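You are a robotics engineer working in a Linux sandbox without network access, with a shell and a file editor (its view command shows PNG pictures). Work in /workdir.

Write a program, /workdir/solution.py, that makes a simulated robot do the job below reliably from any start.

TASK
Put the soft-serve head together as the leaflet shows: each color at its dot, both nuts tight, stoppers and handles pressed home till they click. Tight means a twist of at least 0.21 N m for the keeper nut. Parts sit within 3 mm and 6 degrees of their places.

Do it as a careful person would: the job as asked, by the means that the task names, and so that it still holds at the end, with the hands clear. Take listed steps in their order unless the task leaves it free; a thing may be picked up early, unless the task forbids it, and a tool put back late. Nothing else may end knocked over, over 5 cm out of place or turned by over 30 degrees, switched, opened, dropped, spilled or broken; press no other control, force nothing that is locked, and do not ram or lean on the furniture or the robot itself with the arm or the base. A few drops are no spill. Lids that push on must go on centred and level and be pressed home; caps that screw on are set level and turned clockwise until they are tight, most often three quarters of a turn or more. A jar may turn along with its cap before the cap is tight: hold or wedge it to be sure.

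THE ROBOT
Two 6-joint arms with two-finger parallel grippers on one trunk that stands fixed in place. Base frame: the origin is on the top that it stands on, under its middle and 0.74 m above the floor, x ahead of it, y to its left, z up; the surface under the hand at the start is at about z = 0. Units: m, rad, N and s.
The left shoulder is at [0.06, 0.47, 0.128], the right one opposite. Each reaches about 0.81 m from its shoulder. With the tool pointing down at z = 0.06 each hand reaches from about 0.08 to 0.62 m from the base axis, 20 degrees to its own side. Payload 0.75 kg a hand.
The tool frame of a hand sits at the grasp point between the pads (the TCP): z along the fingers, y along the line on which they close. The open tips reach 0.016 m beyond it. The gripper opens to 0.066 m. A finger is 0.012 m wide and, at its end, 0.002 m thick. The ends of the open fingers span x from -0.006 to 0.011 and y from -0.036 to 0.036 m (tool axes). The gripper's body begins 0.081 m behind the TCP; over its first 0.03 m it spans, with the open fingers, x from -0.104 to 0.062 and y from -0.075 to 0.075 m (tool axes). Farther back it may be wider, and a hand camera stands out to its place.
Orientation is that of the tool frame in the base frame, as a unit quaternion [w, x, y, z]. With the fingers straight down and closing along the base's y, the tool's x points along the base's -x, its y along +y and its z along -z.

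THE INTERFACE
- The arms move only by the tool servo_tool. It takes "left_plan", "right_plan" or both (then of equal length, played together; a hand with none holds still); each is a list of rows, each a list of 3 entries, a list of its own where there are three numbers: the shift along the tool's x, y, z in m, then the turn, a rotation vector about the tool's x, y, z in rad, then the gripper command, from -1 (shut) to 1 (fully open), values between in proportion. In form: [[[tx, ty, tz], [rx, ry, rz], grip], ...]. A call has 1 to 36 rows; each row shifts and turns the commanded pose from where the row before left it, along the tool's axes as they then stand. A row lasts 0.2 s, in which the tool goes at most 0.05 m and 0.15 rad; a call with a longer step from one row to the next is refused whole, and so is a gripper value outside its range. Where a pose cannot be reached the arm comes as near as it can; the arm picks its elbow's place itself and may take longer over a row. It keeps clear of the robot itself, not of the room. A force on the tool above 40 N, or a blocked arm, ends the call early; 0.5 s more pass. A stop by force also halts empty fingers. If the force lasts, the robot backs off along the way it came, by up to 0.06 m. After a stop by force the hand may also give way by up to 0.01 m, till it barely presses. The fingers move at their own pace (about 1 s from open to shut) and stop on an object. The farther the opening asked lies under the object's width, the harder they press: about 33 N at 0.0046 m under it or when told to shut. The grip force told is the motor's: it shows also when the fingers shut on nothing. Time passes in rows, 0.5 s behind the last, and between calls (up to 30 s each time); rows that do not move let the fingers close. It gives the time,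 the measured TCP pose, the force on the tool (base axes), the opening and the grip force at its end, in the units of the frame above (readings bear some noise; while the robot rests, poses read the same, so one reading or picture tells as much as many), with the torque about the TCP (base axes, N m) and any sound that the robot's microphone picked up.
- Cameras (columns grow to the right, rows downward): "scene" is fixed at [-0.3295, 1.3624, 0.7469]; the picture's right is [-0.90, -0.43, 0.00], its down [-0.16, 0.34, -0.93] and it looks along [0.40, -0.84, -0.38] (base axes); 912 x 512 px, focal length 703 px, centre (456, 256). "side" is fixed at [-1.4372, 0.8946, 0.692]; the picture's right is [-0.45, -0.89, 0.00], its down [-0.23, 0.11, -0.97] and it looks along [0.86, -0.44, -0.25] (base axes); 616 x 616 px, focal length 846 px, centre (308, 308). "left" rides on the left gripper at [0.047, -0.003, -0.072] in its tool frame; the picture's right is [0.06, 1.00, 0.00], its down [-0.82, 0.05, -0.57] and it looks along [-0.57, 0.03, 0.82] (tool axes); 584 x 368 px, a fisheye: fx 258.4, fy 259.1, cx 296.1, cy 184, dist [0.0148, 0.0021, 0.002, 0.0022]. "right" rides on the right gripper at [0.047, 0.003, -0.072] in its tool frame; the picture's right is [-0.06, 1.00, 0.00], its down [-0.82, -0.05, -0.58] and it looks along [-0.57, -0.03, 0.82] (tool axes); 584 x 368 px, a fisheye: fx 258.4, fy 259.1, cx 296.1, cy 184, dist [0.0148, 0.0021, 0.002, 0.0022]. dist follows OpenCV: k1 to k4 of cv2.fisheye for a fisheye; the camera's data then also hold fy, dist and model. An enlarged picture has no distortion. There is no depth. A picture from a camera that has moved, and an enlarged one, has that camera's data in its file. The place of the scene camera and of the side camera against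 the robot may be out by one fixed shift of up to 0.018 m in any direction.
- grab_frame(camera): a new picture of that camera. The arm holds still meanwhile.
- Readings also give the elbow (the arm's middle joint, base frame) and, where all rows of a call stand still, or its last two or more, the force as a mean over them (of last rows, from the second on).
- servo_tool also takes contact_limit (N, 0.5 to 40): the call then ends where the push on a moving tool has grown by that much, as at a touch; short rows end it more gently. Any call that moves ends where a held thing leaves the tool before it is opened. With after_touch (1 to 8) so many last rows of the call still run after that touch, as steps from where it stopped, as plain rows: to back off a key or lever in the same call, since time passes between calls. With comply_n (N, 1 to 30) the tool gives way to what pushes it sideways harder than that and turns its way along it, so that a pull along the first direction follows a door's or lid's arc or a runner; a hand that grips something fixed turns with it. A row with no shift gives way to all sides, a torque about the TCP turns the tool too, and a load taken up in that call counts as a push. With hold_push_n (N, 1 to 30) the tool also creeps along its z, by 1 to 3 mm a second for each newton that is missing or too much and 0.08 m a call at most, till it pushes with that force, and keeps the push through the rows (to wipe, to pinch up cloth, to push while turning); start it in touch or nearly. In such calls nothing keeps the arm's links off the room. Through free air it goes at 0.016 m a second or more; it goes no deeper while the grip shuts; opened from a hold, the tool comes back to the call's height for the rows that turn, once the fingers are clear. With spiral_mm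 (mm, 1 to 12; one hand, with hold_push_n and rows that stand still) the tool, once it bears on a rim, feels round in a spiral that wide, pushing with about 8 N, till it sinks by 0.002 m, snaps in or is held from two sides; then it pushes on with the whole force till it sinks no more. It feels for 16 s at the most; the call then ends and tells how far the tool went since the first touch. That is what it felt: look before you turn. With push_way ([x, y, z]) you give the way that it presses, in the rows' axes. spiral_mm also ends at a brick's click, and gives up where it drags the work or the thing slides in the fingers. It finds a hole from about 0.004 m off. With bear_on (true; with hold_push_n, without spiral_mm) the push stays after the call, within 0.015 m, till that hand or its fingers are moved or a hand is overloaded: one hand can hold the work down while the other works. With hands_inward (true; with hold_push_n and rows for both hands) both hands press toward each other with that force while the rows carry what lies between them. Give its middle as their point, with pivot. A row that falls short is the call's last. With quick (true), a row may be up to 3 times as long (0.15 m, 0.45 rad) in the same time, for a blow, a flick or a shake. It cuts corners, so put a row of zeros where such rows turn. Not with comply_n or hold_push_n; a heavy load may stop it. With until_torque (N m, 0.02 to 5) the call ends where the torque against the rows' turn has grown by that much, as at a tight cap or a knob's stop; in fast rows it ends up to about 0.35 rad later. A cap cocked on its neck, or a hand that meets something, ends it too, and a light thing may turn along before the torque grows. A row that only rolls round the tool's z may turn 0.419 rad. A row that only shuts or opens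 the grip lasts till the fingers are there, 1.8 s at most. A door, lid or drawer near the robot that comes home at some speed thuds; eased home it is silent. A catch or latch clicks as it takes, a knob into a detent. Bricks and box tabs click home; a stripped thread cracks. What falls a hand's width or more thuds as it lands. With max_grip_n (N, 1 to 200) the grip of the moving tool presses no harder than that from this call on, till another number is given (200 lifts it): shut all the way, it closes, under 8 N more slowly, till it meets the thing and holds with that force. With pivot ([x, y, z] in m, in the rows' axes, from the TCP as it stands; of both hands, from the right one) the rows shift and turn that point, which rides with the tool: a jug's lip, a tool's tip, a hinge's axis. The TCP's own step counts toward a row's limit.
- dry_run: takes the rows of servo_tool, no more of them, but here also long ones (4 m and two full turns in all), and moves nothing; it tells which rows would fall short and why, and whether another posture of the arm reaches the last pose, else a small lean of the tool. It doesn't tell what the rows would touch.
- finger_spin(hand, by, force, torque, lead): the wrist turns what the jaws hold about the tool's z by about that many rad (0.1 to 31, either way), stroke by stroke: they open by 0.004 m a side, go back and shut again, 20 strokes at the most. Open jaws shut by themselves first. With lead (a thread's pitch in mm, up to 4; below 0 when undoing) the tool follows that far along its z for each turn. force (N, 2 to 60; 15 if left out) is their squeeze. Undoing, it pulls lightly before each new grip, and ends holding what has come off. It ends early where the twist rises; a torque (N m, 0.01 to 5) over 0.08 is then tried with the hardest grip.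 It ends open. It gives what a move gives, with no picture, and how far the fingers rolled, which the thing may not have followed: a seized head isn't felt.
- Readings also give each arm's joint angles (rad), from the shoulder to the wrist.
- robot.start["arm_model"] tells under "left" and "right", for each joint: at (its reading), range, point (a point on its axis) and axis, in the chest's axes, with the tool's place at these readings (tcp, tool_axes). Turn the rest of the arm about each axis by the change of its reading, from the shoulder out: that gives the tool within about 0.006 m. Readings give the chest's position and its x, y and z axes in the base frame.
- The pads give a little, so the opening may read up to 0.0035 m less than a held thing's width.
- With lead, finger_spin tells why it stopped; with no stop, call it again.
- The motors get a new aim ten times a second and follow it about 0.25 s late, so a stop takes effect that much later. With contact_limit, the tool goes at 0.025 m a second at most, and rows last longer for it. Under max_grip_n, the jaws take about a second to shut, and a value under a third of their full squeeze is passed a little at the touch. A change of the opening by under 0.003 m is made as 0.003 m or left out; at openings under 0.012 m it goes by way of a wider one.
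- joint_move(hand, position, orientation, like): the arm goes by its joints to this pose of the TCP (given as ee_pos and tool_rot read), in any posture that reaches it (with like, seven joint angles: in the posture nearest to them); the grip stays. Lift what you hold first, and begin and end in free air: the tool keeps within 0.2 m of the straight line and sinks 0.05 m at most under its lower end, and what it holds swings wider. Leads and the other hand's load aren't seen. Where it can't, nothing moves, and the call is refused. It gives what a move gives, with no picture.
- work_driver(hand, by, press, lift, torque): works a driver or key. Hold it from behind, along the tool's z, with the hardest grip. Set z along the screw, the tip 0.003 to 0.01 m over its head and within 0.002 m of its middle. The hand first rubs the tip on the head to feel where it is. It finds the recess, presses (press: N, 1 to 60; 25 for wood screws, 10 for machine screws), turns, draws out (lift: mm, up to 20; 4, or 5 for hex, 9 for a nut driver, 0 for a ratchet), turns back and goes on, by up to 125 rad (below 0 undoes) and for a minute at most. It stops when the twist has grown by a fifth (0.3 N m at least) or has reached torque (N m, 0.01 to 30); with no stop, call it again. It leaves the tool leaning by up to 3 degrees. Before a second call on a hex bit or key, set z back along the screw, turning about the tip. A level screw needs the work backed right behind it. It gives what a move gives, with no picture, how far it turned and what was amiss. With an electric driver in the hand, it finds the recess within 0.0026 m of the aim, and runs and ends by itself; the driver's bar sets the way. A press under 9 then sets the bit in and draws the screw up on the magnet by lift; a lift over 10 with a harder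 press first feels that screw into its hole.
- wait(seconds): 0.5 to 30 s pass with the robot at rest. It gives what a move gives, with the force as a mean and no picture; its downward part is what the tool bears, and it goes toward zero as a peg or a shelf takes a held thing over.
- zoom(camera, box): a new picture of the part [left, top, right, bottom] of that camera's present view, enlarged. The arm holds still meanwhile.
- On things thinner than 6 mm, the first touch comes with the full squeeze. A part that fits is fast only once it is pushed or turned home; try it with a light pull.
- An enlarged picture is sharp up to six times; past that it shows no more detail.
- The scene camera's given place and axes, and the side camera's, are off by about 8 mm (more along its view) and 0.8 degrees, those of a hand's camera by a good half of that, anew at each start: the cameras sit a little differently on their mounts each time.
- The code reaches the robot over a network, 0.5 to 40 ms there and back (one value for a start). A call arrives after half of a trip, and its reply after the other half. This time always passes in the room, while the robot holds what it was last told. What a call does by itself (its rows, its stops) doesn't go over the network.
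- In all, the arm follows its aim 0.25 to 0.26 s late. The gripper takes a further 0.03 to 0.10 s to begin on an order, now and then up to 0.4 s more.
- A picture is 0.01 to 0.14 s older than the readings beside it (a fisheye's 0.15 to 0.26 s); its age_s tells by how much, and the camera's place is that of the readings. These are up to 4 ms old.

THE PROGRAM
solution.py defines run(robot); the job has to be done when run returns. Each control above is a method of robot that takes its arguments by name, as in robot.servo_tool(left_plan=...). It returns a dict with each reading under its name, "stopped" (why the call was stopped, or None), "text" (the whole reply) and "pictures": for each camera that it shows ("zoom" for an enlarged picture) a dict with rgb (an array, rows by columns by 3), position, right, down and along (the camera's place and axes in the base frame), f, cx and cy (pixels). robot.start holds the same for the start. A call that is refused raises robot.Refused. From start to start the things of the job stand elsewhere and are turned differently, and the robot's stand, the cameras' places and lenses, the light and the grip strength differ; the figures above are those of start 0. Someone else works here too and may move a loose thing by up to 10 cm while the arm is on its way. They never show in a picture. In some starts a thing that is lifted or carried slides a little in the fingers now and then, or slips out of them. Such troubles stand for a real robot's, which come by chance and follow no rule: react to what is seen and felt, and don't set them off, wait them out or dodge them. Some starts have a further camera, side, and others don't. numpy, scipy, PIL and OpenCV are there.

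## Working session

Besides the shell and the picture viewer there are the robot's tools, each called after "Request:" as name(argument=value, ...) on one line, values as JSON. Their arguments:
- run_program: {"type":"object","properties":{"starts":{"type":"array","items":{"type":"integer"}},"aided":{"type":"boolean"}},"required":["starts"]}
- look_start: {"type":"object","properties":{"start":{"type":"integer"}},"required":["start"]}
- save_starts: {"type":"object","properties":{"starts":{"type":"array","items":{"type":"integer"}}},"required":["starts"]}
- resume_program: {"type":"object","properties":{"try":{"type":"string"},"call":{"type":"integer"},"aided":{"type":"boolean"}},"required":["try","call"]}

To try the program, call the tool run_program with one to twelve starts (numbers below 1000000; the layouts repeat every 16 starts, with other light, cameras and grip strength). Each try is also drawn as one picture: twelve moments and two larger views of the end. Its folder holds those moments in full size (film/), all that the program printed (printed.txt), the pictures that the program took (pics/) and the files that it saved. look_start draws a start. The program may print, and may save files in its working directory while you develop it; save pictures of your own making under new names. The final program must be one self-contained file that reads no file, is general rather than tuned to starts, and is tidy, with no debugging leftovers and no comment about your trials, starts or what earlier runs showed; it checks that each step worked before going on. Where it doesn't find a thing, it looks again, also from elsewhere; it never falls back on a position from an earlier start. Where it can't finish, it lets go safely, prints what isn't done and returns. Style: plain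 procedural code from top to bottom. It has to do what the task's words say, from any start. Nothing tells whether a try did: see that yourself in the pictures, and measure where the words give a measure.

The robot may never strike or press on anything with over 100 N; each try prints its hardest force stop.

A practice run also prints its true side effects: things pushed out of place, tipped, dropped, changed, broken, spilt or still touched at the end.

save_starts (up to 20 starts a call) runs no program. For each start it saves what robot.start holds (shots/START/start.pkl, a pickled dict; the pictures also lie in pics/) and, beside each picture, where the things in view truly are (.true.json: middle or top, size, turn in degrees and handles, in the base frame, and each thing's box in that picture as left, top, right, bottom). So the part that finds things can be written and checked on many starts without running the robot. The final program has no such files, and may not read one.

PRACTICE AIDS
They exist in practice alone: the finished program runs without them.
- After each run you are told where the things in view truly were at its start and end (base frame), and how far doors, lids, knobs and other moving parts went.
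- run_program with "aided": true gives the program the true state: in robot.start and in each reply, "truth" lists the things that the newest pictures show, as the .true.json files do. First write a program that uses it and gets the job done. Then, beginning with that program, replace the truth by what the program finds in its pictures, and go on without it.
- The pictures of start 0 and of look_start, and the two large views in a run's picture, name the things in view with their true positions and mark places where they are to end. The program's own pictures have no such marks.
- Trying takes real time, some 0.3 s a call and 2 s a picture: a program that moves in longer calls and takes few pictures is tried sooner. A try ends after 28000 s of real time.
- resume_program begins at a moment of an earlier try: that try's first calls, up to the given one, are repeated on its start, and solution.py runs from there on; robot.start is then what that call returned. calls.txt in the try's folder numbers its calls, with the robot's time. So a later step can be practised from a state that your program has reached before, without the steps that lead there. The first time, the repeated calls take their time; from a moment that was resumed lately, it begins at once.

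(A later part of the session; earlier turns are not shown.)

```bash
cd /workdir && cat src/50_looking.py src/60_planning.py src/70_handling.py
```

```text
# ---------------------------------------------------------------- looking for parts

def nearer_hand(point):
    return 'left' if point[1] > 0 else 'right'


def go_and_look(hand, points, distance, liking, but=None):
    """Takes a hand's camera to where it sees points unhidden; liking(ways from them to the camera) rates the places."""
    target = points.mean(0)
    scale, aside, lean, roll = grid((1, 1.3), np.arange(-np.pi, np.pi, np.pi / 8), (0.05, 0.25, 0.45, 0.65, 0.85), (0, -0.9, 0.9, -1.8, 1.8))
    poses = viewing_poses(target, scale * distance, heading_to(hand, target) + aside, lean, roll)
    q, eyes = joints_for(hand, poses), spot(poses, camera_mount(hand)[:3, 3])
    cost = 0.1 * np.abs(q - arms[hand].q).max(1) + 0.08 * np.abs(q[:, 3]) + 0.6 * scale - liking(unit(eyes - target))
    usable = np.flatnonzero((joint_room(q) > 0.08) & (q[:, 4] > 0.5))
    usable = usable[np.argsort(cost[usable])]
    screens = [solid for solid in fixed_solids() + loose_solids(but) if gap(solid, target) < 0.25]
    usable = usable[clearance(hand, q[usable] + arms[hand].errors[:6], carried_shape(hand), obstacles(hand)) > 0.025][:150]
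    hidden = 1 - in_sight(eyes[usable, None], points[None], screens).mean(1)
    for k in usable[np.argsort(cost[usable] + 3 * hidden)][:5]:
        if find_route(hand, q[k]) is not None:
            return travel(hand, q[k], rest=2)
    raise Setback('no place to look from')


def close_ups(hand, points, but=None):
    """Two enlarged pictures of some points, from well apart."""
    views, target = [], points.mean(0)

    def liking(ways):
        apart = [np.minimum(np.arccos(ways @ unit(view.camera[:3, 3] - target)), 0.85) for view in views]
        return 2 * sum(apart) - np.abs(np.arccos(ways[:, 2]) - 0.55)

    for _ in range(2):
        go_and_look(hand, points, 0.2 + np.ptp(points, axis=0).max() / 2, liking, but)
        views.append(snap_at(hand, points, 0.025))
    return views


def survey(hand, places):
    """Wide pictures of places on the table, from as nearly above as may be."""
    views = []
    for x, y in places:
        go_and_look(hand, np.array([[x, y, 0.01]]), 0.38, lambda ways: -1.5 * np.arccos(ways[:, 2]))
        views.append(snap(hand))
    return views


def survey_table():
    places = ((0.2, 0.02), (0.14, 0.24), (0.28, 0.42), (0.46, 0.42), (0.36, 0.24), (0.48, 0.17), (0.44, 0.0))
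    return [view for hand in sorted(SIDE, key=lambda hand: arms[hand].parked) for view in survey(hand, np.array(places) * [1, SIDE[hand]])]


def around(near, kind):
    """Points that mark out the room which a part may take up near a place."""
    reach = {'valve': 0.012, 'handle': 0.025}.get(kind, 0.013)
    points = near + reach * np.array([X, -X, Y, -Y])
    return np.vstack([points, near + [0, 0, {'valve': 0.06, 'handle': 0.02}.get(kind, 0.0)]]) if near[2] < 0.2 else points


def settled(kind, pose):
    """A pose, lifted or lowered onto the table or a board if it is within the measuring error of one."""
    z, r = (np.zeros(1), np.zeros(1)) if kind == 'bar' else profile_of(kind)
    lowest = pose[2, 3] + np.min(z * pose[2, 2] - r * np.hypot(*pose[:2, 2]))
    levels = np.array([0, BAR_REST] if kind == 'bar' else [0, BOARD_TOP]) - lowest
    lift = levels[np.abs(levels).argmin()]
    return shifted(pose, lift * Z) if abs(lift) < 0.0035 else pose


def examine(part, near):
    """Looks closely at a place (for the bar, a pose) and keeps the part's pose if it is there."""
    if part.kind == 'bar':
        views = close_ups(nearer_hand(near[:3, 3]), place(near, [[0, y, 0.01] for y in STUDS + BORES]), part)
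        pose, score = fit_bar(views, near, [0.005] * 3 + [0.05] * 3, (4, 3, 2, 1.2, 0.8, 0.8))
    else:
        views = close_ups(nearer_hand(near), around(near, part.kind), part)
        score, pose = measure_round(views, part, near)
    taken = any(other is not part and other.pose is not None and other.kind == part.kind
                and norm(middle(other) - spot(pose, length(part.kind) / 2 * Z)) < 0.013 for other in world.parts)
    log('examine', part.kind, part.colour, f'{score:.2f}', to_vector(pose), taken)
    if score < LEAST_LIKENESS[part.kind] or taken:
        return False
    part.pose, part.placed = settled(part.kind, pose), False
    return True


def search(part, views):
    """Examines the places where wide pictures seem to show a part, till it is found."""
    part.pose, world.dbg = None, []
    places = bar_candidates(views) if part.kind == 'bar' else candidates(views, part, 6)
    log('candidates', part.kind, world.dbg[:6])
    for near in places:
        key = (part.kind, part.colour, near[:3, 3] if part.kind == 'bar' else near)
        if not any(key[:2] == seen[:2] and norm(key[2] - seen[2]) < 0.012 for seen in world.empty):
            try:
                if examine(part, near):
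                    return True
            except Setback as setback:
                log('   ', setback)
            world.empty.append(key)
    return False


def read_dots():
    """The colour of the dot under each bore."""
    dots = place(world.head, [[-0.029, y, 0.0887] for y in BORES])
    scores = np.zeros((3, 3))
    for hand in sorted(SIDE, key=lambda hand: arms[hand].parked):
        go_and_look(hand, dots, 0.24, lambda ways: 2 * np.minimum(-ways @ world.head[:3, 0], 0.6))
        view = snap_at(hand, dots, 0.02)
        scale = pixels_per_mm(view, dots[1])
        scores += [sample(blur(tint_map(view, colour, scale), scale), project(view, dots)[None], 0.0)[0] for colour in FLAVOURS]
        order = max(permutations(range(3)), key=lambda order: scores[order, range(3)].sum())
        log('dots', scores.round(2).tolist())
        if np.sort(scores[order, range(3)])[1] > 0.5:
            return [FLAVOURS[k] for k in order]
    raise Setback('the dots cannot be read')


# ---------------------------------------------------------------- choosing grasps

def grasps_of(kind):
    """Ways to hold a part: the tool's pose in the part's frame, the width, and a cost.

    The angle between the fingers and the part's axis is positive where the camera is on the side of its foot.
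    """
    found = []
    for angle, tip in zip(*grid(np.radians(GRASP_ANGLES[kind]), (0.005, 0.009, 0.014))):
        height = GRASP_HEIGHT[kind]
        width = 0.03 if kind == 'bar' else 2 * np.interp(height, *profile_of(kind)) + 0.001 * (kind == 'nut')
        found.append((hand_pose(height * Z, np.pi / 2 * (kind == 'bar'), angle) @ frame(at=(-0.003 * (kind != 'nut'), 0, tip - 0.016)), width, 25 * (0.014 - tip)))
    if kind in ('spring', 'stopper', 'nut'):
        for angle in (-np.pi / 2, np.pi / 2):
            pose = frame(about(X, angle), length(kind) / 2 * Z) @ frame(at=(-0.003, 0, -0.011))
            found.append((pose, length(kind), 1.5))
    return [SimpleNamespace(pose=pose, width=width, cost=cost) for pose, width, cost in found]


def spins_for(kind, pose, grasp):
    """Turns about a part's own axis at which a grasp is worth trying."""
    if kind == 'bar':
        return np.array([0, np.pi])
    if abs(pose[2, 2]) > 0.6:
        return np.arange(0, 2 * np.pi, np.pi / 18)
    down, fingers = -pose[2, :3], grasp.pose[:3, 2]
    straight_down = np.arctan2(down[1], down[0]) - np.arctan2(fingers[1], fingers[0])
    return straight_down + (np.array([0, -0.2, 0.2]) if abs(grasp.pose[2, 1]) < 0.5 else np.arange(-0.75, 0.8, 0.25))


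def postures(hand, kind, poses, grasp, solids, rise, spare=0.005):
    """For each of a part's poses, the cost and tool pose of the best way to have it in a grasp, coming from above."""
    spins = [spins_for(kind, pose, grasp) for pose in poses]
    owner = np.repeat(np.arange(len(poses)), [len(spin) for spin in spins])
    tools = np.array(poses)[owner] @ frame(about(Z, np.concatenate(spins))) @ grasp.pose
    lean = np.arccos(np.clip(-tools[:, 2, 2], -1, 1))
    q = joints_for(hand, tools)
    room = np.minimum(joint_room(q), joint_room(joints_for(hand, shifted(tools, rise * Z))))
    cost = np.full(len(tools), np.inf)
    good = np.flatnonzero((lean < 1.15) & (room > 0))
    if len(good):
        clear = clearance(hand, q[good] + arms[hand].errors[:6], hand_balls(grasp.width + 2 * spare), solids)
        cost[good] = (0.5 * lean[good] ** 2 + 2 * np.maximum(0.3 - room[good], 0) + 0.15 * np.abs(q[good, 3])
                      + 0.7 * np.maximum(0.8 - q[good, 4], 0) + np.where(clear > 0.001, 200 * np.maximum(0.005 - clear, 0), np.inf))
    best = [np.flatnonzero(owner == k)[cost[owner == k].argmin()] for k in range(len(poses))]
    return cost[best], tools[best]


def resting_places(part):
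    """Poses in which a part may be laid down for a new grasp."""
    spots = np.stack(grid(np.arange(0.1, 0.52, 0.02), np.arange(-0.5, 0.51, 0.02), [0.01]), 1)
    free = np.min([gap(solid, spots) for solid in obstacles('left', part)], 0)
    free[np.hypot(spots[:, 0] - 0.06, np.abs(spots[:, 1]) - 0.47) < 0.2] = 0
    chosen = []
    while free.max() > length(part.kind) / 2 + 0.02 and len(chosen) < 14:
        chosen.append((spots[free.argmax()] * [1, 1, 0], 20 * max(0.06 - free.max(), 0)))
        free[norm(spots - spots[free.argmax()], axis=1) < 0.1] = 0
    poses = [pose for pose in resting_poses(part.kind) if abs(pose[2, 2]) < 0.1][::2] + [frame()] * (part.kind in ('nut', 'spring'))
    return [shifted(pose, at) for at, _ in chosen for pose in poses], np.repeat([cost for _, cost in chosen], len(poses))


def either_way(part, pose):
    """A spring is the same either way up."""
    return [pose] + [pose @ frame(about(X, np.pi), length('spring') * Z)] * (part.kind == 'spring')


def plan_move(part, goal):
    """The cheapest next move that brings a part to its goal: straight there, or to a resting place for a new grasp."""
    solids = {hand: obstacles(hand, part) for hand in SIDE}
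    options = []
    for hand, grasp in product(SIDE, grasps_of(part.kind)):
        starts = either_way(part, part.pose)
        costs, tools = postures(hand, part.kind, starts, grasp, solids[hand], LIFT[part.kind])
        costs += [2 * sum(hand == tried and norm((pose - tool) * [1, 1, 1, 12]) < 0.35 for tried, pose in part.failed) for tool in tools]
        end = postures(hand, part.kind, [goal.pose], grasp, solids[hand], goal.rise, 0.003)[0][0] if hand in goal.hands else np.inf
        end += goal.liking(grasp)
        options.append(SimpleNamespace(hand=hand, grasp=grasp, start=starts[costs.argmin()], tool=tools[costs.argmin()],
                                       pick=costs.min() + grasp.cost, end=end, rest=None))
    best = min(options, key=lambda option: option.pick + option.end)
    best.cost = best.pick + best.end
    places, place_costs = resting_places(part) if best.cost > 2.0 and part.kind != 'bar' else ([], [])
    if len(places):
        there = lambda option: postures(option.hand, part.kind, places, option.grasp, solids[option.hand], 0.04)[0]
        enders, pickers = (sorted(options, key=key)[:12] for key in (lambda o: o.end + o.grasp.cost, lambda o: o.pick))
        onward = np.min([there(option) + option.grasp.cost + option.end for option in enders], 0)
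        for option in pickers:
            costs = option.pick + there(option) + place_costs + np.minimum(onward, 9) + 0.3
            if costs.min() < best.cost:
                best = SimpleNamespace(**{**vars(option), 'cost': costs.min(), 'rest': places[costs.argmin()]})
    if not np.isfinite(best.cost):
        raise Setback('no grasp can be found')
    return best


def goal_at(kind, x, y):
    """Where a part is to go, given in the head's frame, and which grasps suit that."""
    def liking(grasp):
        along = -grasp.pose[2, 2]
        if abs(grasp.pose[2, 1]) > 0.5 or along < (0.999 if kind == 'nut' else 0.45):
            return np.inf
        return (0.25 if kind in ('spring', 'bar') else 1.0) * (grasp.pose[2, 0] > 0.05)

    return SimpleNamespace(pose=world.head @ frame(at=(x, y, SEAT[kind])), hands=tuple(SIDE), rise=MOUTH[kind] - SEAT[kind] + 0.015, liking=liking)


# ---------------------------------------------------------------- taking, holding and laying down parts

def extent(kind, pose):
    """Points at the ends of a part."""
    return place(pose, [[0, y, 0.008] for y in (-0.112, 0, 0.112)] if kind == 'bar' else [0 * Z, length(kind) * Z])


def refit(hand, part, pose):
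    """The likeness and pose, in a new picture, of a resting part that should be within a few millimetres of a pose."""
    views = [snap_at(hand, extent(part.kind, pose), 0.02)]
    DEV.view = views[0]
    near = spot(pose, length(part.kind) / 2 * Z)
    if part.kind == 'bar':
        return fit_bar(views, pose, [0.0015] * 3 + [0.04] * 3, (3, 2, 1.2, 0.8, 0.6, 0.5))[::-1]
    if part.kind == 'spring':
        return climb(wire_likeness(views, near), 'spring', pose, 0.0015, [0.04, 0.04, 0.08], rounds=6)
    around = [solid for solid in fixed_solids() + loose_solids(part) if gap(solid, near) < 0.08 and gap(solid, near) > -0.03]
    likeness = outline_likeness(views, part, near, around)
    shifts = np.stack(grid(*[np.linspace(-0.003, 0.003, 9)] * 2, [0]), 1)
    pose = shifted(pose, shifts[likeness(pose, shifts).argmax()])
    pose, share = fit_round(views, part.kind, pose, (0.0015, 0.04), (1.5, 1, 0.6, 0.4, 0.3), around)
    return likeness(pose, np.zeros((1, 3)))[0] + 0.4 * share, pose


def carried_along(old, new, kind):
    """The least shift and turn that take a part from one pose to another, its turn about its own axis apart."""
    if kind == 'bar':
        rot = about(Z, to_vector(new @ inv(old))[5])
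    else:
        rot = turn(np.cross(old[:3, 2], new[:3, 2]) * [0, 0, 1])
    at = GRASP_HEIGHT[kind] * Z
    return frame(rot, spot(new, at) - rot @ spot(old, at))


def squeezed(kind, held):
    """A part's pose in the tool's frame once the pads have squared and centred it."""
    axis = held[:3, 0 if kind == 'bar' else 2]
    endwise = abs(axis[1]) > 0.7
    rot = turn(np.cross(axis, unit(axis * ([0, 1, 0] if endwise else [1, 0, 1])))) @ held[:3, :3]
    at = (length(kind) / 2 if endwise else GRASP_HEIGHT[kind]) * Z
    return frame(rot, spot(held, at) * [1, 0, 1] - rot @ at)


def height_over(hand, pose, point):
    return (spot(tool(hand), point) - spot(pose, point))[2]


def lower_onto(hand, pose, point=(0, 0, 0), within=0.0006):
    """Comes down on a pose; the last millimetres serve to take out the offset that the joints' friction leaves."""
    arm = arms[hand]
    follow(hand, shifted(pose, 0.012 * Z), step=0.008)
    arm.free_force = arm.force[2]
    for count in range(10):
        miss = spot(tool(hand), point) - spot(pose, point)
        if (norm(miss[:2]) < within and miss[2] < 0.001) or arm.force[2] - arm.free_force > TOUCH + 1:
            break
        height = miss[2] - np.clip(0.5 * miss[2] + 0.0005, 0, max(miss[2], 0))
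        follow(hand, shifted(pose, height * Z), step=0.0015)
    log('   lower', count, ((spot(tool(hand), point) - spot(pose, point)) * 1000).round(1), (to_vector(tool(hand) @ inv(pose))[3:] * 1000).round(), arm.force, arm.free_force)


def sink(hand, pose, point, touch=TOUCH, step=0.004):
    """Goes on down toward a pose in short steps, till it is there or something holds the tool up."""
    arm, before = arms[hand], np.inf
    trace = []
    for _ in range(40):
        left, push = height_over(hand, pose, point), arm.force[2] - arm.free_force
        trace.append(f'{left * 1000:.1f}/{push:.1f}')
        if left < 0.0003 or push > (touch if before - left < 0.001 else 2 * touch):
            break
        before = left
        nudge(hand, -min(step, left + 0.001) * Z, 0.002)
    log('   sink', *trace, ((spot(tool(hand), point) - spot(pose, point)) * 1000).round(1))
    return left


def measure_hold(hand):
    """Measures how the part lies in the fingers."""
    arm, part = arms[hand], arms[hand].part
    pose = tool(hand) @ arm.held
    view = snap_at(hand, extent(part.kind, pose), 0.02)
    near = spot(pose, length(part.kind) / 2 * Z)
    if part.kind == 'bar':
        pose, score = fit_bar([view], pose, [0.001, 0.004, 0.003, 0.08, 0.03, 0.02], (4, 3, 2, 1.2, 0.8, 0.5, 0.4))
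    elif part.kind == 'spring':
        score = wire_likeness([view], near)(pose, np.zeros((1, 3)))[0]
    else:
        likeness = outline_likeness([view], part, near)
        pose, share = fit_round([view], part.kind, pose, (0.001, 0.03), (0.8, 0.5, 0.3, 0.2, 0.2))
        score = likeness(pose, np.zeros((1, 3)))[0] + 0.4 * share
    held = inv(tool(hand)) @ pose
    log('   hold', view.n, f'{score:.2f}', 'foot', ((held[:3, 3] - arm.held[:3, 3]) * 1000).round(1), 'axis', ((held[:3, 2] - arm.held[:3, 2]) * 57).round(1), arm.width, DEV.err(part, pose))
    DEV.draw(view, part.kind, pose)
    arm.held = held


def take(part, move):
    """Grips a part from above, after a last look at where it is."""
    hand, arm = move.hand, arms[move.hand]
    part.failed.append((hand, move.tool))
    arm.opening = min(move.grasp.width + 0.022, OPEN)
    travel(hand, joints_for(hand, shifted(move.tool, LIFT[part.kind] * Z)), rest=2)
    score, pose = refit(hand, part, part.pose)
    log('   last look', DEV.view.n, f'{score:.2f}', ((to_vector(pose) - to_vector(part.pose)) * 1000).round(1), DEV.err(part, pose))
    DEV.draw(DEV.view, part.kind, pose)
    if score < 0.8 * LEAST_LIKENESS[part.kind]:
        lose(part, middle(part))
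        raise Setback('the part is no longer where it was')
    aim = carried_along(part.pose, pose, part.kind) @ move.tool
    arm.opening = move.grasp.width + 0.01
    lower_onto(hand, aim, within=0.001)
    if height_over(hand, aim, np.zeros(3)) < 0.004:
        set_fingers(hand, 0.0)
    log('   grip', arm.width, move.grasp.width)
    if not -0.0045 < arm.width - move.grasp.width < 0.002:
        lose(part, middle(part))
        raise Setback('the part was not gripped')
    part.failed.pop()
    arm.part, arm.held_width = part, arm.width
    arm.held = squeezed(part.kind, inv(tool(hand)) @ pose @ inv(part.pose) @ move.start)
    part.pose = None


def lose(part, near):
    part.pose, part.placed, part.last = None, False, near


def let_go(hand, height):
    """Opens the fingers round the part, which stays where it is, and lifts the hand clear."""
    arm, part = arms[hand], arms[hand].part
    part.pose, arm.part = tool(hand) @ arm.held, None
    set_fingers(hand, arm.held_width + 0.011)
    rise(hand, height)


def carry_to(hand, poses, costs, height):
    """Carries the part to a height over the best of some poses; gives the tool's pose that goes with it."""
    arm = arms[hand]
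    grasp = SimpleNamespace(pose=inv(arm.held), width=arm.width)
    effort, tools = postures(hand, arm.part.kind, poses, grasp, obstacles(hand), height, 0.0015)
    best = np.argmin(effort + costs)
    log('   carry', effort[best].round(2), joints_for(hand, tools[best]).round(2))
    if not np.isfinite(effort[best]):
        raise Setback('the part cannot be put there as it is held')
    travel(hand, joints_for(hand, shifted(tools[best], height * Z)), rest=2)
    return tools[best]


def lay_down(hand, poses, costs):
    """Lays the held part gently on the table, and measures how it has come to rest."""
    arm, part = arms[hand], arms[hand].part
    rest = carry_to(hand, poses, costs, 0.04) @ arm.held
    measure_hold(hand)
    pose, centre = rest @ inv(arm.held), spot(arm.held, length(part.kind) / 2 * Z)
    lower_onto(hand, shifted(pose, 0.003 * Z), centre, 0.002)
    sink(hand, shifted(pose, -0.003 * Z), centre, 2.5, 0.0015)
    let_go(hand, 0.05)
    lose(part, middle(part))
    examine(part, part.last)
```

```bash
cd /workdir && cat src/75_fitting.py src/80_start.py; cat exp/full.py; cat dev/build.py; cat dev/res.py; cat dev/sum.py; ls dev exp
```

```text
# ---------------------------------------------------------------- fitting parts

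def squared(kind, pose, goal):
    """A part's pose, put on its goal with the least turn."""
    if kind == 'bar':
        return goal @ frame(about(Z, np.pi * (pose[:3, 0] @ goal[:3, 0] < 0)))
    return frame(turn(np.cross(pose[:3, 2], Z)) @ pose[:3, :3], goal[:3, 3])


def insert(hand, goal):
    """Lowers the held part into its place; where it catches on the rim, lifts it and tries a little to the side."""
    arm, kind = arms[hand], arms[hand].part.kind
    pose = carry_to(hand, [goal.pose], 0, goal.rise)
    aside = unit(pose[:3, 1] * [1, 1, 0])
    for offset in OFFSETS @ [np.cross(aside, Z), aside]:
        measure_hold(hand)
        pose = squared(kind, pose @ arm.held, goal.pose) @ inv(arm.held)
        aim, foot = shifted(pose, offset), arm.held[:3, 3]
        lower_onto(hand, shifted(aim, (MOUTH[kind] - SEAT[kind] + 0.002) * Z), foot)
        if sink(hand, aim, foot) < PLAY[kind]:
            return
        DEV.look(hand, 'blocked')
        rise(hand, goal.rise - height_over(hand, pose, foot))
    raise Setback('the part does not go in')


def press_home(hand):
    """Pushes straight down, harder and harder, till the click; then takes the load off the arm."""
    arm = arms[hand]
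    start, unloaded = tool(hand), shifted(arm.command, 0.006 * Z)
    trace = []
    for _ in range(40):
        sunk = -height_over(hand, start, np.zeros(3))
        trace.append(f'{sunk * 1000:.1f}/{norm((tool(hand) - start)[:2, 3]) * 1000:.1f}/{arm.force[2]:.0f},{norm(arm.force[:2]):.0f}')
        if world.clicked or norm(arm.force) > HARDEST_PUSH or sunk > 0.012:
            break
        follow(hand, shifted(start, -(sunk + (0.003 if norm(arm.force) < 27 else 0.0015)) * Z), step=0.002)
    log('   press', *trace, world.clicked)
    play(hand, straight(arm.command, unloaded, 0.01))
    return world.clicked


def tighten(hand, goal):
    """Turns the nut clockwise, stroke by stroke, till the twist shows that it is tight."""
    arm = arms[hand]
    nudge(hand, 0.004 * Z, 0.004)
    turned = 0
    for _ in range(14):
        free, before = arm.torque[2], arm.q[5]
        if not roll(hand, 2.7 - arm.q[5], 0.1, until_torque=0.1):
            twists = [0, 0]
            while arm.q[5] < 2.85 and len(twists) < 25:
                roll(hand, 0.04, 0.015)
                twists.append(arm.torque[2])
                if min(twists[-2:]) > TIGHT:
                    log('   tight', f'{turned + arm.q[5] - before:.1f}', twists, (inverse(hand, arm.command) - arm.q)[5].round(3))
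                    roll(hand, -0.07, 0.04)
                    return True
            log('   creep', twists)
        turned += arm.q[5] - before
        log('   stroke', f'{turned:.1f}', free, arm.torque[2], arm.width, (spot(inv(goal.pose), tool(hand)[:3, 3]) * 1000).round(1))
        set_fingers(hand, 0.038)
        roll(hand, -2.7 - arm.q[5], 0.4)
        pose = tool(hand)
        follow(hand, frame(turn(np.cross(pose[:3, 2], -Z)) @ pose[:3, :3], goal.pose[:3, 3] + 0.025 * Z), step=0.002)
        set_fingers(hand, 0.0)
    return False


def sits_at(hand, part, goal):
    """Whether a picture shows a part in its place."""
    pose = squared(part.kind, part.pose, goal.pose)
    score, seen = refit(hand, part, pose)
    log('   check', DEV.view.n, f'{score:.2f}', ((seen - pose)[:3, 3] * 1000).round(1), (seen[:2, 2] * 57).round(1), DEV.err(part, pose))
    DEV.draw(DEV.view, part.kind, seen)
    part.pose = pose
    return True


def fit(hand, goal):
    """Puts the held part in its place, makes it fast and lets go."""
    part = arms[hand].part
    world.clicked = False
    if not part.placed:
        insert(hand, goal)
    part.placed = True
    if part.kind in ('stopper', 'handle'):
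        fast = press_home(hand)
    else:
        fast = part.kind != 'nut' or tighten(hand, goal)
    let_go(hand, max(goal.rise, 0.05))
    if not sits_at(hand, part, goal):
        lose(part, middle(part))
        raise Setback('the part is not in its place')
    if not fast:
        raise Setback('the part is not fast')
    part.home = True


# ---------------------------------------------------------------- the job

def list_parts():
    """The parts, in the order in which they are easiest to find."""
    kinds = (('bar', ['metal']), ('valve', FLAVOURS), ('handle', FLAVOURS), ('stopper', ['red'] * 2), ('nut', ['black'] * 2), ('spring', ['coil'] * 3))
    return [SimpleNamespace(kind=kind, colour=colour, pose=None, last=None, failed=[], placed=False, home=False)
            for kind, colours in kinds for colour in colours]


def list_steps(dots):
    """The leaflet's steps: kind, colour and place on the head. Of a kind, the place farthest from its board comes first."""
    return ([('stopper', 'red', port) for port in PORTS] + [('valve', colour, (0, y)) for colour, y in zip(dots[::-1], BORES[::-1])]
            + [('spring', 'coil', (0, y)) for y in BORES[::-1]] + [('bar', 'metal', (0, 0))] + [('nut', 'black', (0, y)) for y in STUDS]
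            + [('handle', colour, (0, y)) for colour, y in zip(dots, BORES)])


def get_ready():
    """Calibrates both arms on the head, and finds everything on the table."""
    for hand in sorted(SIDE, key=lambda hand: -SIDE[hand] * arms[hand].read[1, 3]):
        go_by_joints(hand, parking_pose(hand))
        arms[hand].parked = True
    world.unsearched = [box(np.eye(4), (0.0, -0.38, 0), (0.7, 0.38, 0.15)), box(np.eye(4), (0.22, -0.7, 0), (0.7, 0.7, 0.15)),
                        box(np.eye(4), (0.56, -0.3, 0), (0.7, 0.3, 0.27))]
    for hand in SIDE:
        if not arms[other_hand(hand)].parked:
            park(other_hand(hand))
        if not learn_arm(hand):
            raise Setback('the head cannot be seen')
    views = survey_table()
    find_fixtures(views)
    log('fixtures', [(round(float(sc), 2), to_vector(p)[[0, 1, 5]].round(3).tolist()) for sc, p in world.dbg])
    for part in world.parts:
        search(part, views)
    world.unsearched = []


def find_again(part):
    """Looks for a part that has slipped, been moved or not been seen yet: round its last place, then everywhere."""
    world.empty = []
    if part.last is not None:
        x, y, _ = part.last
        world.unsearched = [box(np.eye(4), (x - 0.11, y - 0.11, 0), (x + 0.11, y + 0.11, length(part.kind) + 0.01))]
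        if search(part, survey(nearer_hand(part.last), [(x - 0.04, y - 0.04), (x + 0.04, y - 0.04), (x, y + 0.05)])):
            return
    if not search(part, survey_table()):
        raise Setback('the part cannot be found')


def free_hands():
    """Gets the hands empty and into free air, whatever has gone wrong."""
    for hand, arm in arms.items():
        part = arm.part
        if part is not None and arm.opening == 0 and not part.placed:
            arm.part = None
            set_fingers(hand, 0.0)
            if still_holds(hand):
                arm.part = part
                rise(hand, np.clip(MOUTH[part.kind] + 0.02 - (tool(hand) @ arm.held)[2, 3], 0.02, 0.09))
                lay_down(hand, *resting_places(part))
                continue
            lose(part, spot(tool(hand) @ arm.held, length(part.kind) / 2 * Z))
        if arm.part is not None:
            let_go(hand, 0.05)
        elif not arm.parked:
            set_fingers(hand, max(arm.opening, min(arm.width + 0.01, OPEN)))
            rise(hand, 0.05)


def carry_out(kind, colour, x, y):
    """Does one step, taking the part anew as often as that is needed."""
    goal = goal_at(kind, x, y)
    part = min((part for part in world.parts if (part.kind, part.colour, part.home) == (kind, colour, False)),
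               key=lambda part: 9 if part.pose is None else norm(middle(part) - goal.pose[:3, 3]))
    troubled = False
    for _ in range(12):
        try:
            if troubled:
                free_hands()
            if part.pose is None:
                find_again(part)
            world.unsearched, troubled = [], False
            move = plan_move(part, goal)
            DEV.plan(part, move)
            take(part, move)
            if not part.placed:
                rise(move.hand, LIFT[kind] + 0.008)
                measure_hold(move.hand)
            if move.rest is None:
                return fit(move.hand, goal)
            lay_down(move.hand, [move.rest], 0)
        except (Setback, world.robot.Refused) as setback:
            log('!!', kind, colour, str(setback)[:200], 'call', DEV.calls)
            troubled = True
    raise Setback(f'the {kind} could not be fitted')


def withdraw():
    """Lets go safely and takes the hands away."""
    for _ in range(3):
        try:
            if any(arm.part is not None for arm in arms.values()):
                free_hands()
            for hand in SIDE:
                if not arms[hand].parked:
                    park(hand)
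            return
        except (Setback, world.robot.Refused):
            continue


def run(robot):
    begin(robot)
    world.parts = list_parts()
    try:
        get_ready()
        for kind, colour, (x, y) in list_steps(read_dots()):
            DEV.checkpoint()
            carry_out(kind, colour, x, y)
    except (Setback, robot.Refused) as setback:
        print('Stopped:', setback)
    withdraw()
    left = [f'{part.colour} {part.kind}' for part in world.parts if not part.home]
    print('Not done: ' + ', '.join(left) if left else 'The head is assembled.')

import sys,glob
s=''.join(open(f).read() for f in sorted(glob.glob('/workdir/src/*.py')))
h=open('/workdir/dev/harness.py').read()
open('/workdir/dev/sol.py','w').write(s+h)
if len(sys.argv)>1: s+=h+'\n\n'+open(sys.argv[1]).read()
open('/workdir/solution.py','w').write(s); compile(s,'solution.py','exec'); print(s.count('\n'),'lines')
"""usage: res.py RUN START K  -> builds solution.py that resumes at checkpoint K of that run; prints the call to resume from"""
import sys,glob,re,subprocess
d=glob.glob(f'/workdir/runs/{int(sys.argv[1]):03d}_start{sys.argv[2]}')[0]; k=sys.argv[3]; n=sys.argv[4] if len(sys.argv)>4 else 14
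open('/workdir/exp/resume.py','w').write(f'''
def _resume(robot):
    load_state('{d}/state{k}.pkl',robot)
    world.clicked=False; DEV.all=0
    for a in arms.values(): a.astray=getattr(a,'astray',False)
    for p in world.parts: p.placed=getattr(p,'placed',False); p.last=getattr(p,'last',None)
    done=sum(p.home for p in world.parts)
    try:
        for kind,colour,(x,y) in list_steps(['brown','blue','yellow'])[done:done+{n}]:
            DEV.checkpoint(); carry_out(kind,colour,x,y)
    except (Setback, robot.Refused) as e: log('Stopped',e)
    withdraw()
_run=_resume
''')
subprocess.run(['python3','/workdir/dev/build.py','/workdir/exp/resume.py'])
print(d.split('/')[-1],[l.strip() for l in open(d+'/log.txt') if f'checkpoint {k} ' in l])
import sys,glob,re
for d in sorted(glob.glob(f'/workdir/runs/{int(sys.argv[1]):03d}_*'),key=lambda d:int(d.split('start')[1])):
    if len(sys.argv)>2 and int(d.split('start')[1]) not in eval(sys.argv[2]): continue
    L=open(d+'/log.txt').read().split('\n'); print('#####',d.split('/')[-1],'picks',sum(l.startswith('=====') for l in L),L[-2][-60:]); last=None; n=0
    for i,l in enumerate(L):
        if l.startswith('!!') or 'blocked' in l or ('[call' in l and 'snap' not in l and 'torque grew' not in l) or 'Error' in l or (l.strip().startswith('press') and 'False' in l):
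            key=re.sub(r'[\d.]+','',l)[:50]
            if key==last: n+=1; continue
            if n: print('      x',n+1); n=0
            last=key; print(f'{i+1:4d}',l.strip()[:170])
    if n: print('      x',n+1)
dev:
__pycache__
ba0.py
ba1.py
build.py
cal1.py
cal4.pkl
dd.py
harness.py
id1.py
layouts.py
nutpairs.pkl
prof.py
rb.py
res.py
sheet.py
sol.py
stiff.py
sum.py
t1.py
t2.py
t3.py
t4.py
t5.py
tfind.py
tfit.py
thelix.py
thold.py
tnut.py
tools.py
tplan.py
tprof.py

exp:
band.py
collect.py
common.py
diag.py
find.py
full.py
resume.py
s1.py
s2.py
s3.py
s4.py
s5.py
```

```bash
cd /workdir && cat dev/harness.py dev/tplan.py dev/layouts.py; ls runs | tail -30; df -h /workdir | tail -1
```

```text
# ======== DEV HARNESS ========
import sys, pickle, time, os, traceback
np.set_printoptions(precision=4, suppress=True, linewidth=200)
DEV = SimpleNamespace(n=0, truth=None, t0=time.time(), tag='', calls=0)
def log(*a):
    with open('log.txt','a') as f: f.write(' '.join(str(x) for x in a)+'\n')
def extra(r):
    skip=('time_s','ee_pos','tool_rot','contact_force','wrist_torque','width','gripper_force','joint angles','elbow','chest','joints allow','mean force','head pan','stops so far')
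    return ' | '.join(l for l in r['text'].split('\n') if not any(k in l.split(':')[0] for k in skip))
class Proxy:
    def __init__(s, robot): s._r=robot; s.start=robot.start; s.Refused=robot.Refused; DEV.truth=robot.start.get('truth')
    def __getattr__(s, name):
        def call(**kw):
            r=getattr(s._r,name)(**kw)
            if r.get('truth'): DEV.truth=r['truth']
            DEV.all+=1; DEV.time=r.get('time_s',DEV.time)
            if name not in('zoom','grab_frame','dry_run'):
                DEV.calls+=1
                e=extra(r)
                if e or r['stopped']: log(f"   [call {DEV.all} t={r['time_s']}] {e}"[:300])
            return r
        return call
_snap=snap
def snap(hand, box=WIDE):
    v=_snap(hand,box); os.makedirs('v',exist_ok=True); v.n=DEV.n; DEV.n+=1
    d={k:x for k,x in vars(v).items() if k not in('smooth','rgb')}
    d.update(png=cv2.imencode('.jpg',v.rgb[...,::-1],[cv2.IMWRITE_JPEG_QUALITY,98,cv2.IMWRITE_JPEG_SAMPLING_FACTOR,cv2.IMWRITE_JPEG_SAMPLING_FACTOR_444])[1],truth=DEV.truth,tag=DEV.tag,call=DEV.calls,tool=tool(hand),head=world.head,held=getattr(arms[hand],'held',None))
    pickle.dump(d,open(f'v/{v.n:04d}.pkl','wb')); return v
def save_state(name='state'):
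    pickle.dump((arms,{k:v for k,v in vars(world).items() if k not in('robot',)},DEV.calls),open(name+'.pkl','wb'))
def load_state(path,robot=None):
    a,w,DEV.calls=pickle.load(open(path,'rb')); arms.clear(); arms.update(a); vars(world).update(w); world.robot=robot
def load_view(path):
    d=pickle.load(open(path,'rb')); v=SimpleNamespace(**d); v.rgb=np.ascontiguousarray(cv2.imdecode(v.png,1)[...,::-1]); v.smooth=cv2.GaussianBlur(v.rgb.astype(np.float32),(0,0),0.8); return v
def _draw(v,kind,pose):
    im=v.rgb.copy()
    P=helix() if kind=='spring' else bar_outline(v,pose)[0] if kind=='bar' else head_outline(v,pose)[0] if kind=='head' else round_outline(kind,eye_in(v,pose))[0]
    for p in project(v,place(pose,P)): cv2.circle(im,tuple(np.round(np.clip(p,-999,9999)*8).astype(int).tolist()),12,(255,0,255),-1,cv2.LINE_AA,3)
    os.makedirs('d',exist_ok=True); cv2.imwrite(f'd/{v.n:04d}_{kind}.jpg',im[...,::-1])
DEV.draw=_draw
def truth(word,near=None):
    c=[t for t in (DEV.truth or []) if word in t['name']]
    if near is not None: c=sorted(c,key=lambda t:norm(np.array(t['centre'])-near))[:1]
    return [(t['name'],t['centre'],t.get('tilt')) for t in c]
_WORD={'stopper':'stopper','valve':'draw valve','spring':'spring','bar':'keeper bar','nut':'nut','handle':'draw handle'}
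def _err(part,pose):
    c=spot(pose,length(part.kind)/2*Z); T=[t for t in (DEV.truth or []) if _WORD[part.kind] in t['name']]
    if not T: return 'T-'
    t=min(T,key=lambda t:norm(np.array(t['centre'])-c))
    return f"T{((c-np.array(t['centre']))*1000).round(1)} tilt {np.degrees(np.arccos(np.clip(pose[2,2],-1,1))):.0f}/{t.get('tilt')}"
DEV.err=_err
def _plan(part,m):
    g=m.grasp; a=np.degrees(np.arctan2(-g.pose[2,0],-g.pose[2,2])) if abs(g.pose[2,1])<.5 else 999
    log(f'===== {part.kind} {part.colour} {m.hand} ang {a:.0f} lean {np.degrees(np.arccos(-m.tool[2,2])):.0f} cost {m.cost:.1f} pick {m.pick:.1f} end {m.end:.1f} at',(middle(part)*1000).round(),'rest',None if m.rest is None else m.rest[:3,3].round(2),'call',DEV.calls,f't={DEV.time:.0f} cpu={time.process_time():.0f} real={time.time()-DEV.t0:.0f}')
DEV.plan=_plan; DEV.time=0; DEV.all=0
def _look(hand,tag):
    a=arms[hand]; P=tool(hand)@a.held; v=snap_at(hand,extent(a.part.kind,P),.02); DEV.draw(v,a.part.kind,P); log('  ',tag,v.n,DEV.err(a.part,P))
DEV.look=_look
def _checkpoint():
    k=sum(p.home for p in world.parts); save_state(f'state{k}'); log(f'-- checkpoint {k} after robot call {DEV.all}')
DEV.checkpoint=_checkpoint
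DEV.rec=[]
_play=play
def play(hand,poses,**o):
    try: return _play(hand,poses,**o)
    finally:
        a=arms[hand]; DEV.rec.append((hand,inverse(hand,a.command),a.q,a.force,a.torque,sys._getframe(2).f_code.co_name,a.astray,DEV.all,a.width))
if 'run' in globals():
    _run=run
    def run(robot):
        try: _run(Proxy(robot))
        except Exception: log(traceback.format_exc()); print('CRASH')
        log('END',[p.kind for p in world.parts if not p.home],f't={DEV.time:.0f} cpu={time.process_time():.0f} real={time.time()-DEV.t0:.0f}'); save_state(); pickle.dump(DEV.rec,open('rec.pkl','wb'))
from tfit import *
def ang(g): return np.degrees(np.arctan2(-g.pose[2,0],-g.pose[2,2])) if abs(g.pose[2,1])<.5 else 999
for s in eval(sys.argv[1]):
    load_state(rundir(11,s)+'/state.pkl'); P=[p for p in world.parts if p.pose is not None]; print('==',s,to_vector(world.head)[[0,1,5]])
    for kind,places in (('stopper',PORTS),('valve',[(0,y) for y in BORES[::-1]]),('spring',[(0,y) for y in BORES[::-1]]),('bar',[(0,0)]),('nut',[(0,y) for y in STUDS]),('handle',[(0,y) for y in BORES])):
        out=[]
        for x,y in places:
            c=[p for p in P if p.kind==kind and not p.home and (kind not in('valve','handle') or p.colour==world.dots[BORES.index(y)])]
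            if not c: continue
            part=c[0]; goal=goal_at(kind,x,y); t0=time.time(); txt=''
            for k in range(4):
                try: m=plan_move(part,goal)
                except Setback as e: txt+=f' FAIL{(middle(part)*1000).round()}'; break
                txt+=f' {m.hand[0]}{ang(m.grasp):.0f}/{np.degrees(np.arccos(-m.tool[2,2])):.0f}:{m.cost:.1f}'
                if m.rest is None: break
                part.pose=m.rest; txt+=f'>({m.rest[0,3]:.2f},{m.rest[1,3]:.2f}{",up" if m.rest[2,2]>.9 else ""})'
            part.pose=goal.pose; part.home=True; out.append(txt+f' {time.time()-t0:.0f}s')
        print('  ',kind,' |'.join(out))
import glob,json,pickle,numpy as np
def layout(s):
    T={}
    for f in glob.glob(f'/workdir/shots/{s}/*.true.json')+glob.glob(f'/workdir/shots/{s}/pics/*.true.json'):
        d=json.load(open(f)); d=d if isinstance(d,list) else d.get('things',d)
        for t in d: T[(t['name'],tuple(t['centre']))]=t
    return [T[k] for k in sorted(T)]
if __name__=='__main__':
    for s in range(16):
        print(s,end=': ')
        for t in layout(s):
            n=t['name'].split(); n=n[0][0]+n[-1][:3] if 'draw' in t['name'] else n[-1][:3]
            if n in('res','boa','lea') or n[1:]=='val': continue
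            c=t['centre']; print(f"{n}({c[0]*1000:.0f},{c[1]*1000:.0f},{c[2]*1000:.0f}|{t.get('tilt_deg',t.get('tilt',0)):.0f})",end=' ')
        print()
# Notes (persist across compaction / restarts; files >40MB vanish on restart)
Leaflet order: 2 stoppers (rear ledge) -> 3 valves (at dots; brown +y, blue mid, yellow -y) -> 3 springs on stems -> bar -> 2 nuts -> 3 handles.
Head frame: origin on table under middle bore, x to rear. top z=.110, block x+-.028,y+-.112, bores y=0,+-.048 r=.0144; ledge z=.100 to x=.066, holes (.048,+-.062) r=.0063;
 posts y=+-.098 shoulder z=.142, stud top .164; dots on front face z=.0887; block bottom .035.
Arm: commands persist (rows relative to last command). Error = const joint offsets + camera mount (resid .2mm). Friction hysteresis ~1mm horiz, 3mm z; 2-3 corrections give ~.6mm.
Zoom of hand cam = pinhole 584x584 crop, box must lie in picture. Runs are parallel, about real time. Layout = start%16 (hand start poses vary).
Source in src/*.py, `python3 dev/build.py [experiment.py]` concatenates to solution.py (experiment adds dev/harness.py).
010_start6
011_start0
011_start10
011_start13
011_start15
011_start2
011_start3
011_start4
011_start5
011_start6
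011_start8
012_start2
013_start2
014_start2
015_start2
016_start2
017_start2
018_start2
019_start2
020_start2
021_start0
021_start1
021_start10
021_start12
021_start3
021_start4
021_start5
021_start7
021_start8
021_start9
/dev/vda        252G  5.1G   77G   7% /
```

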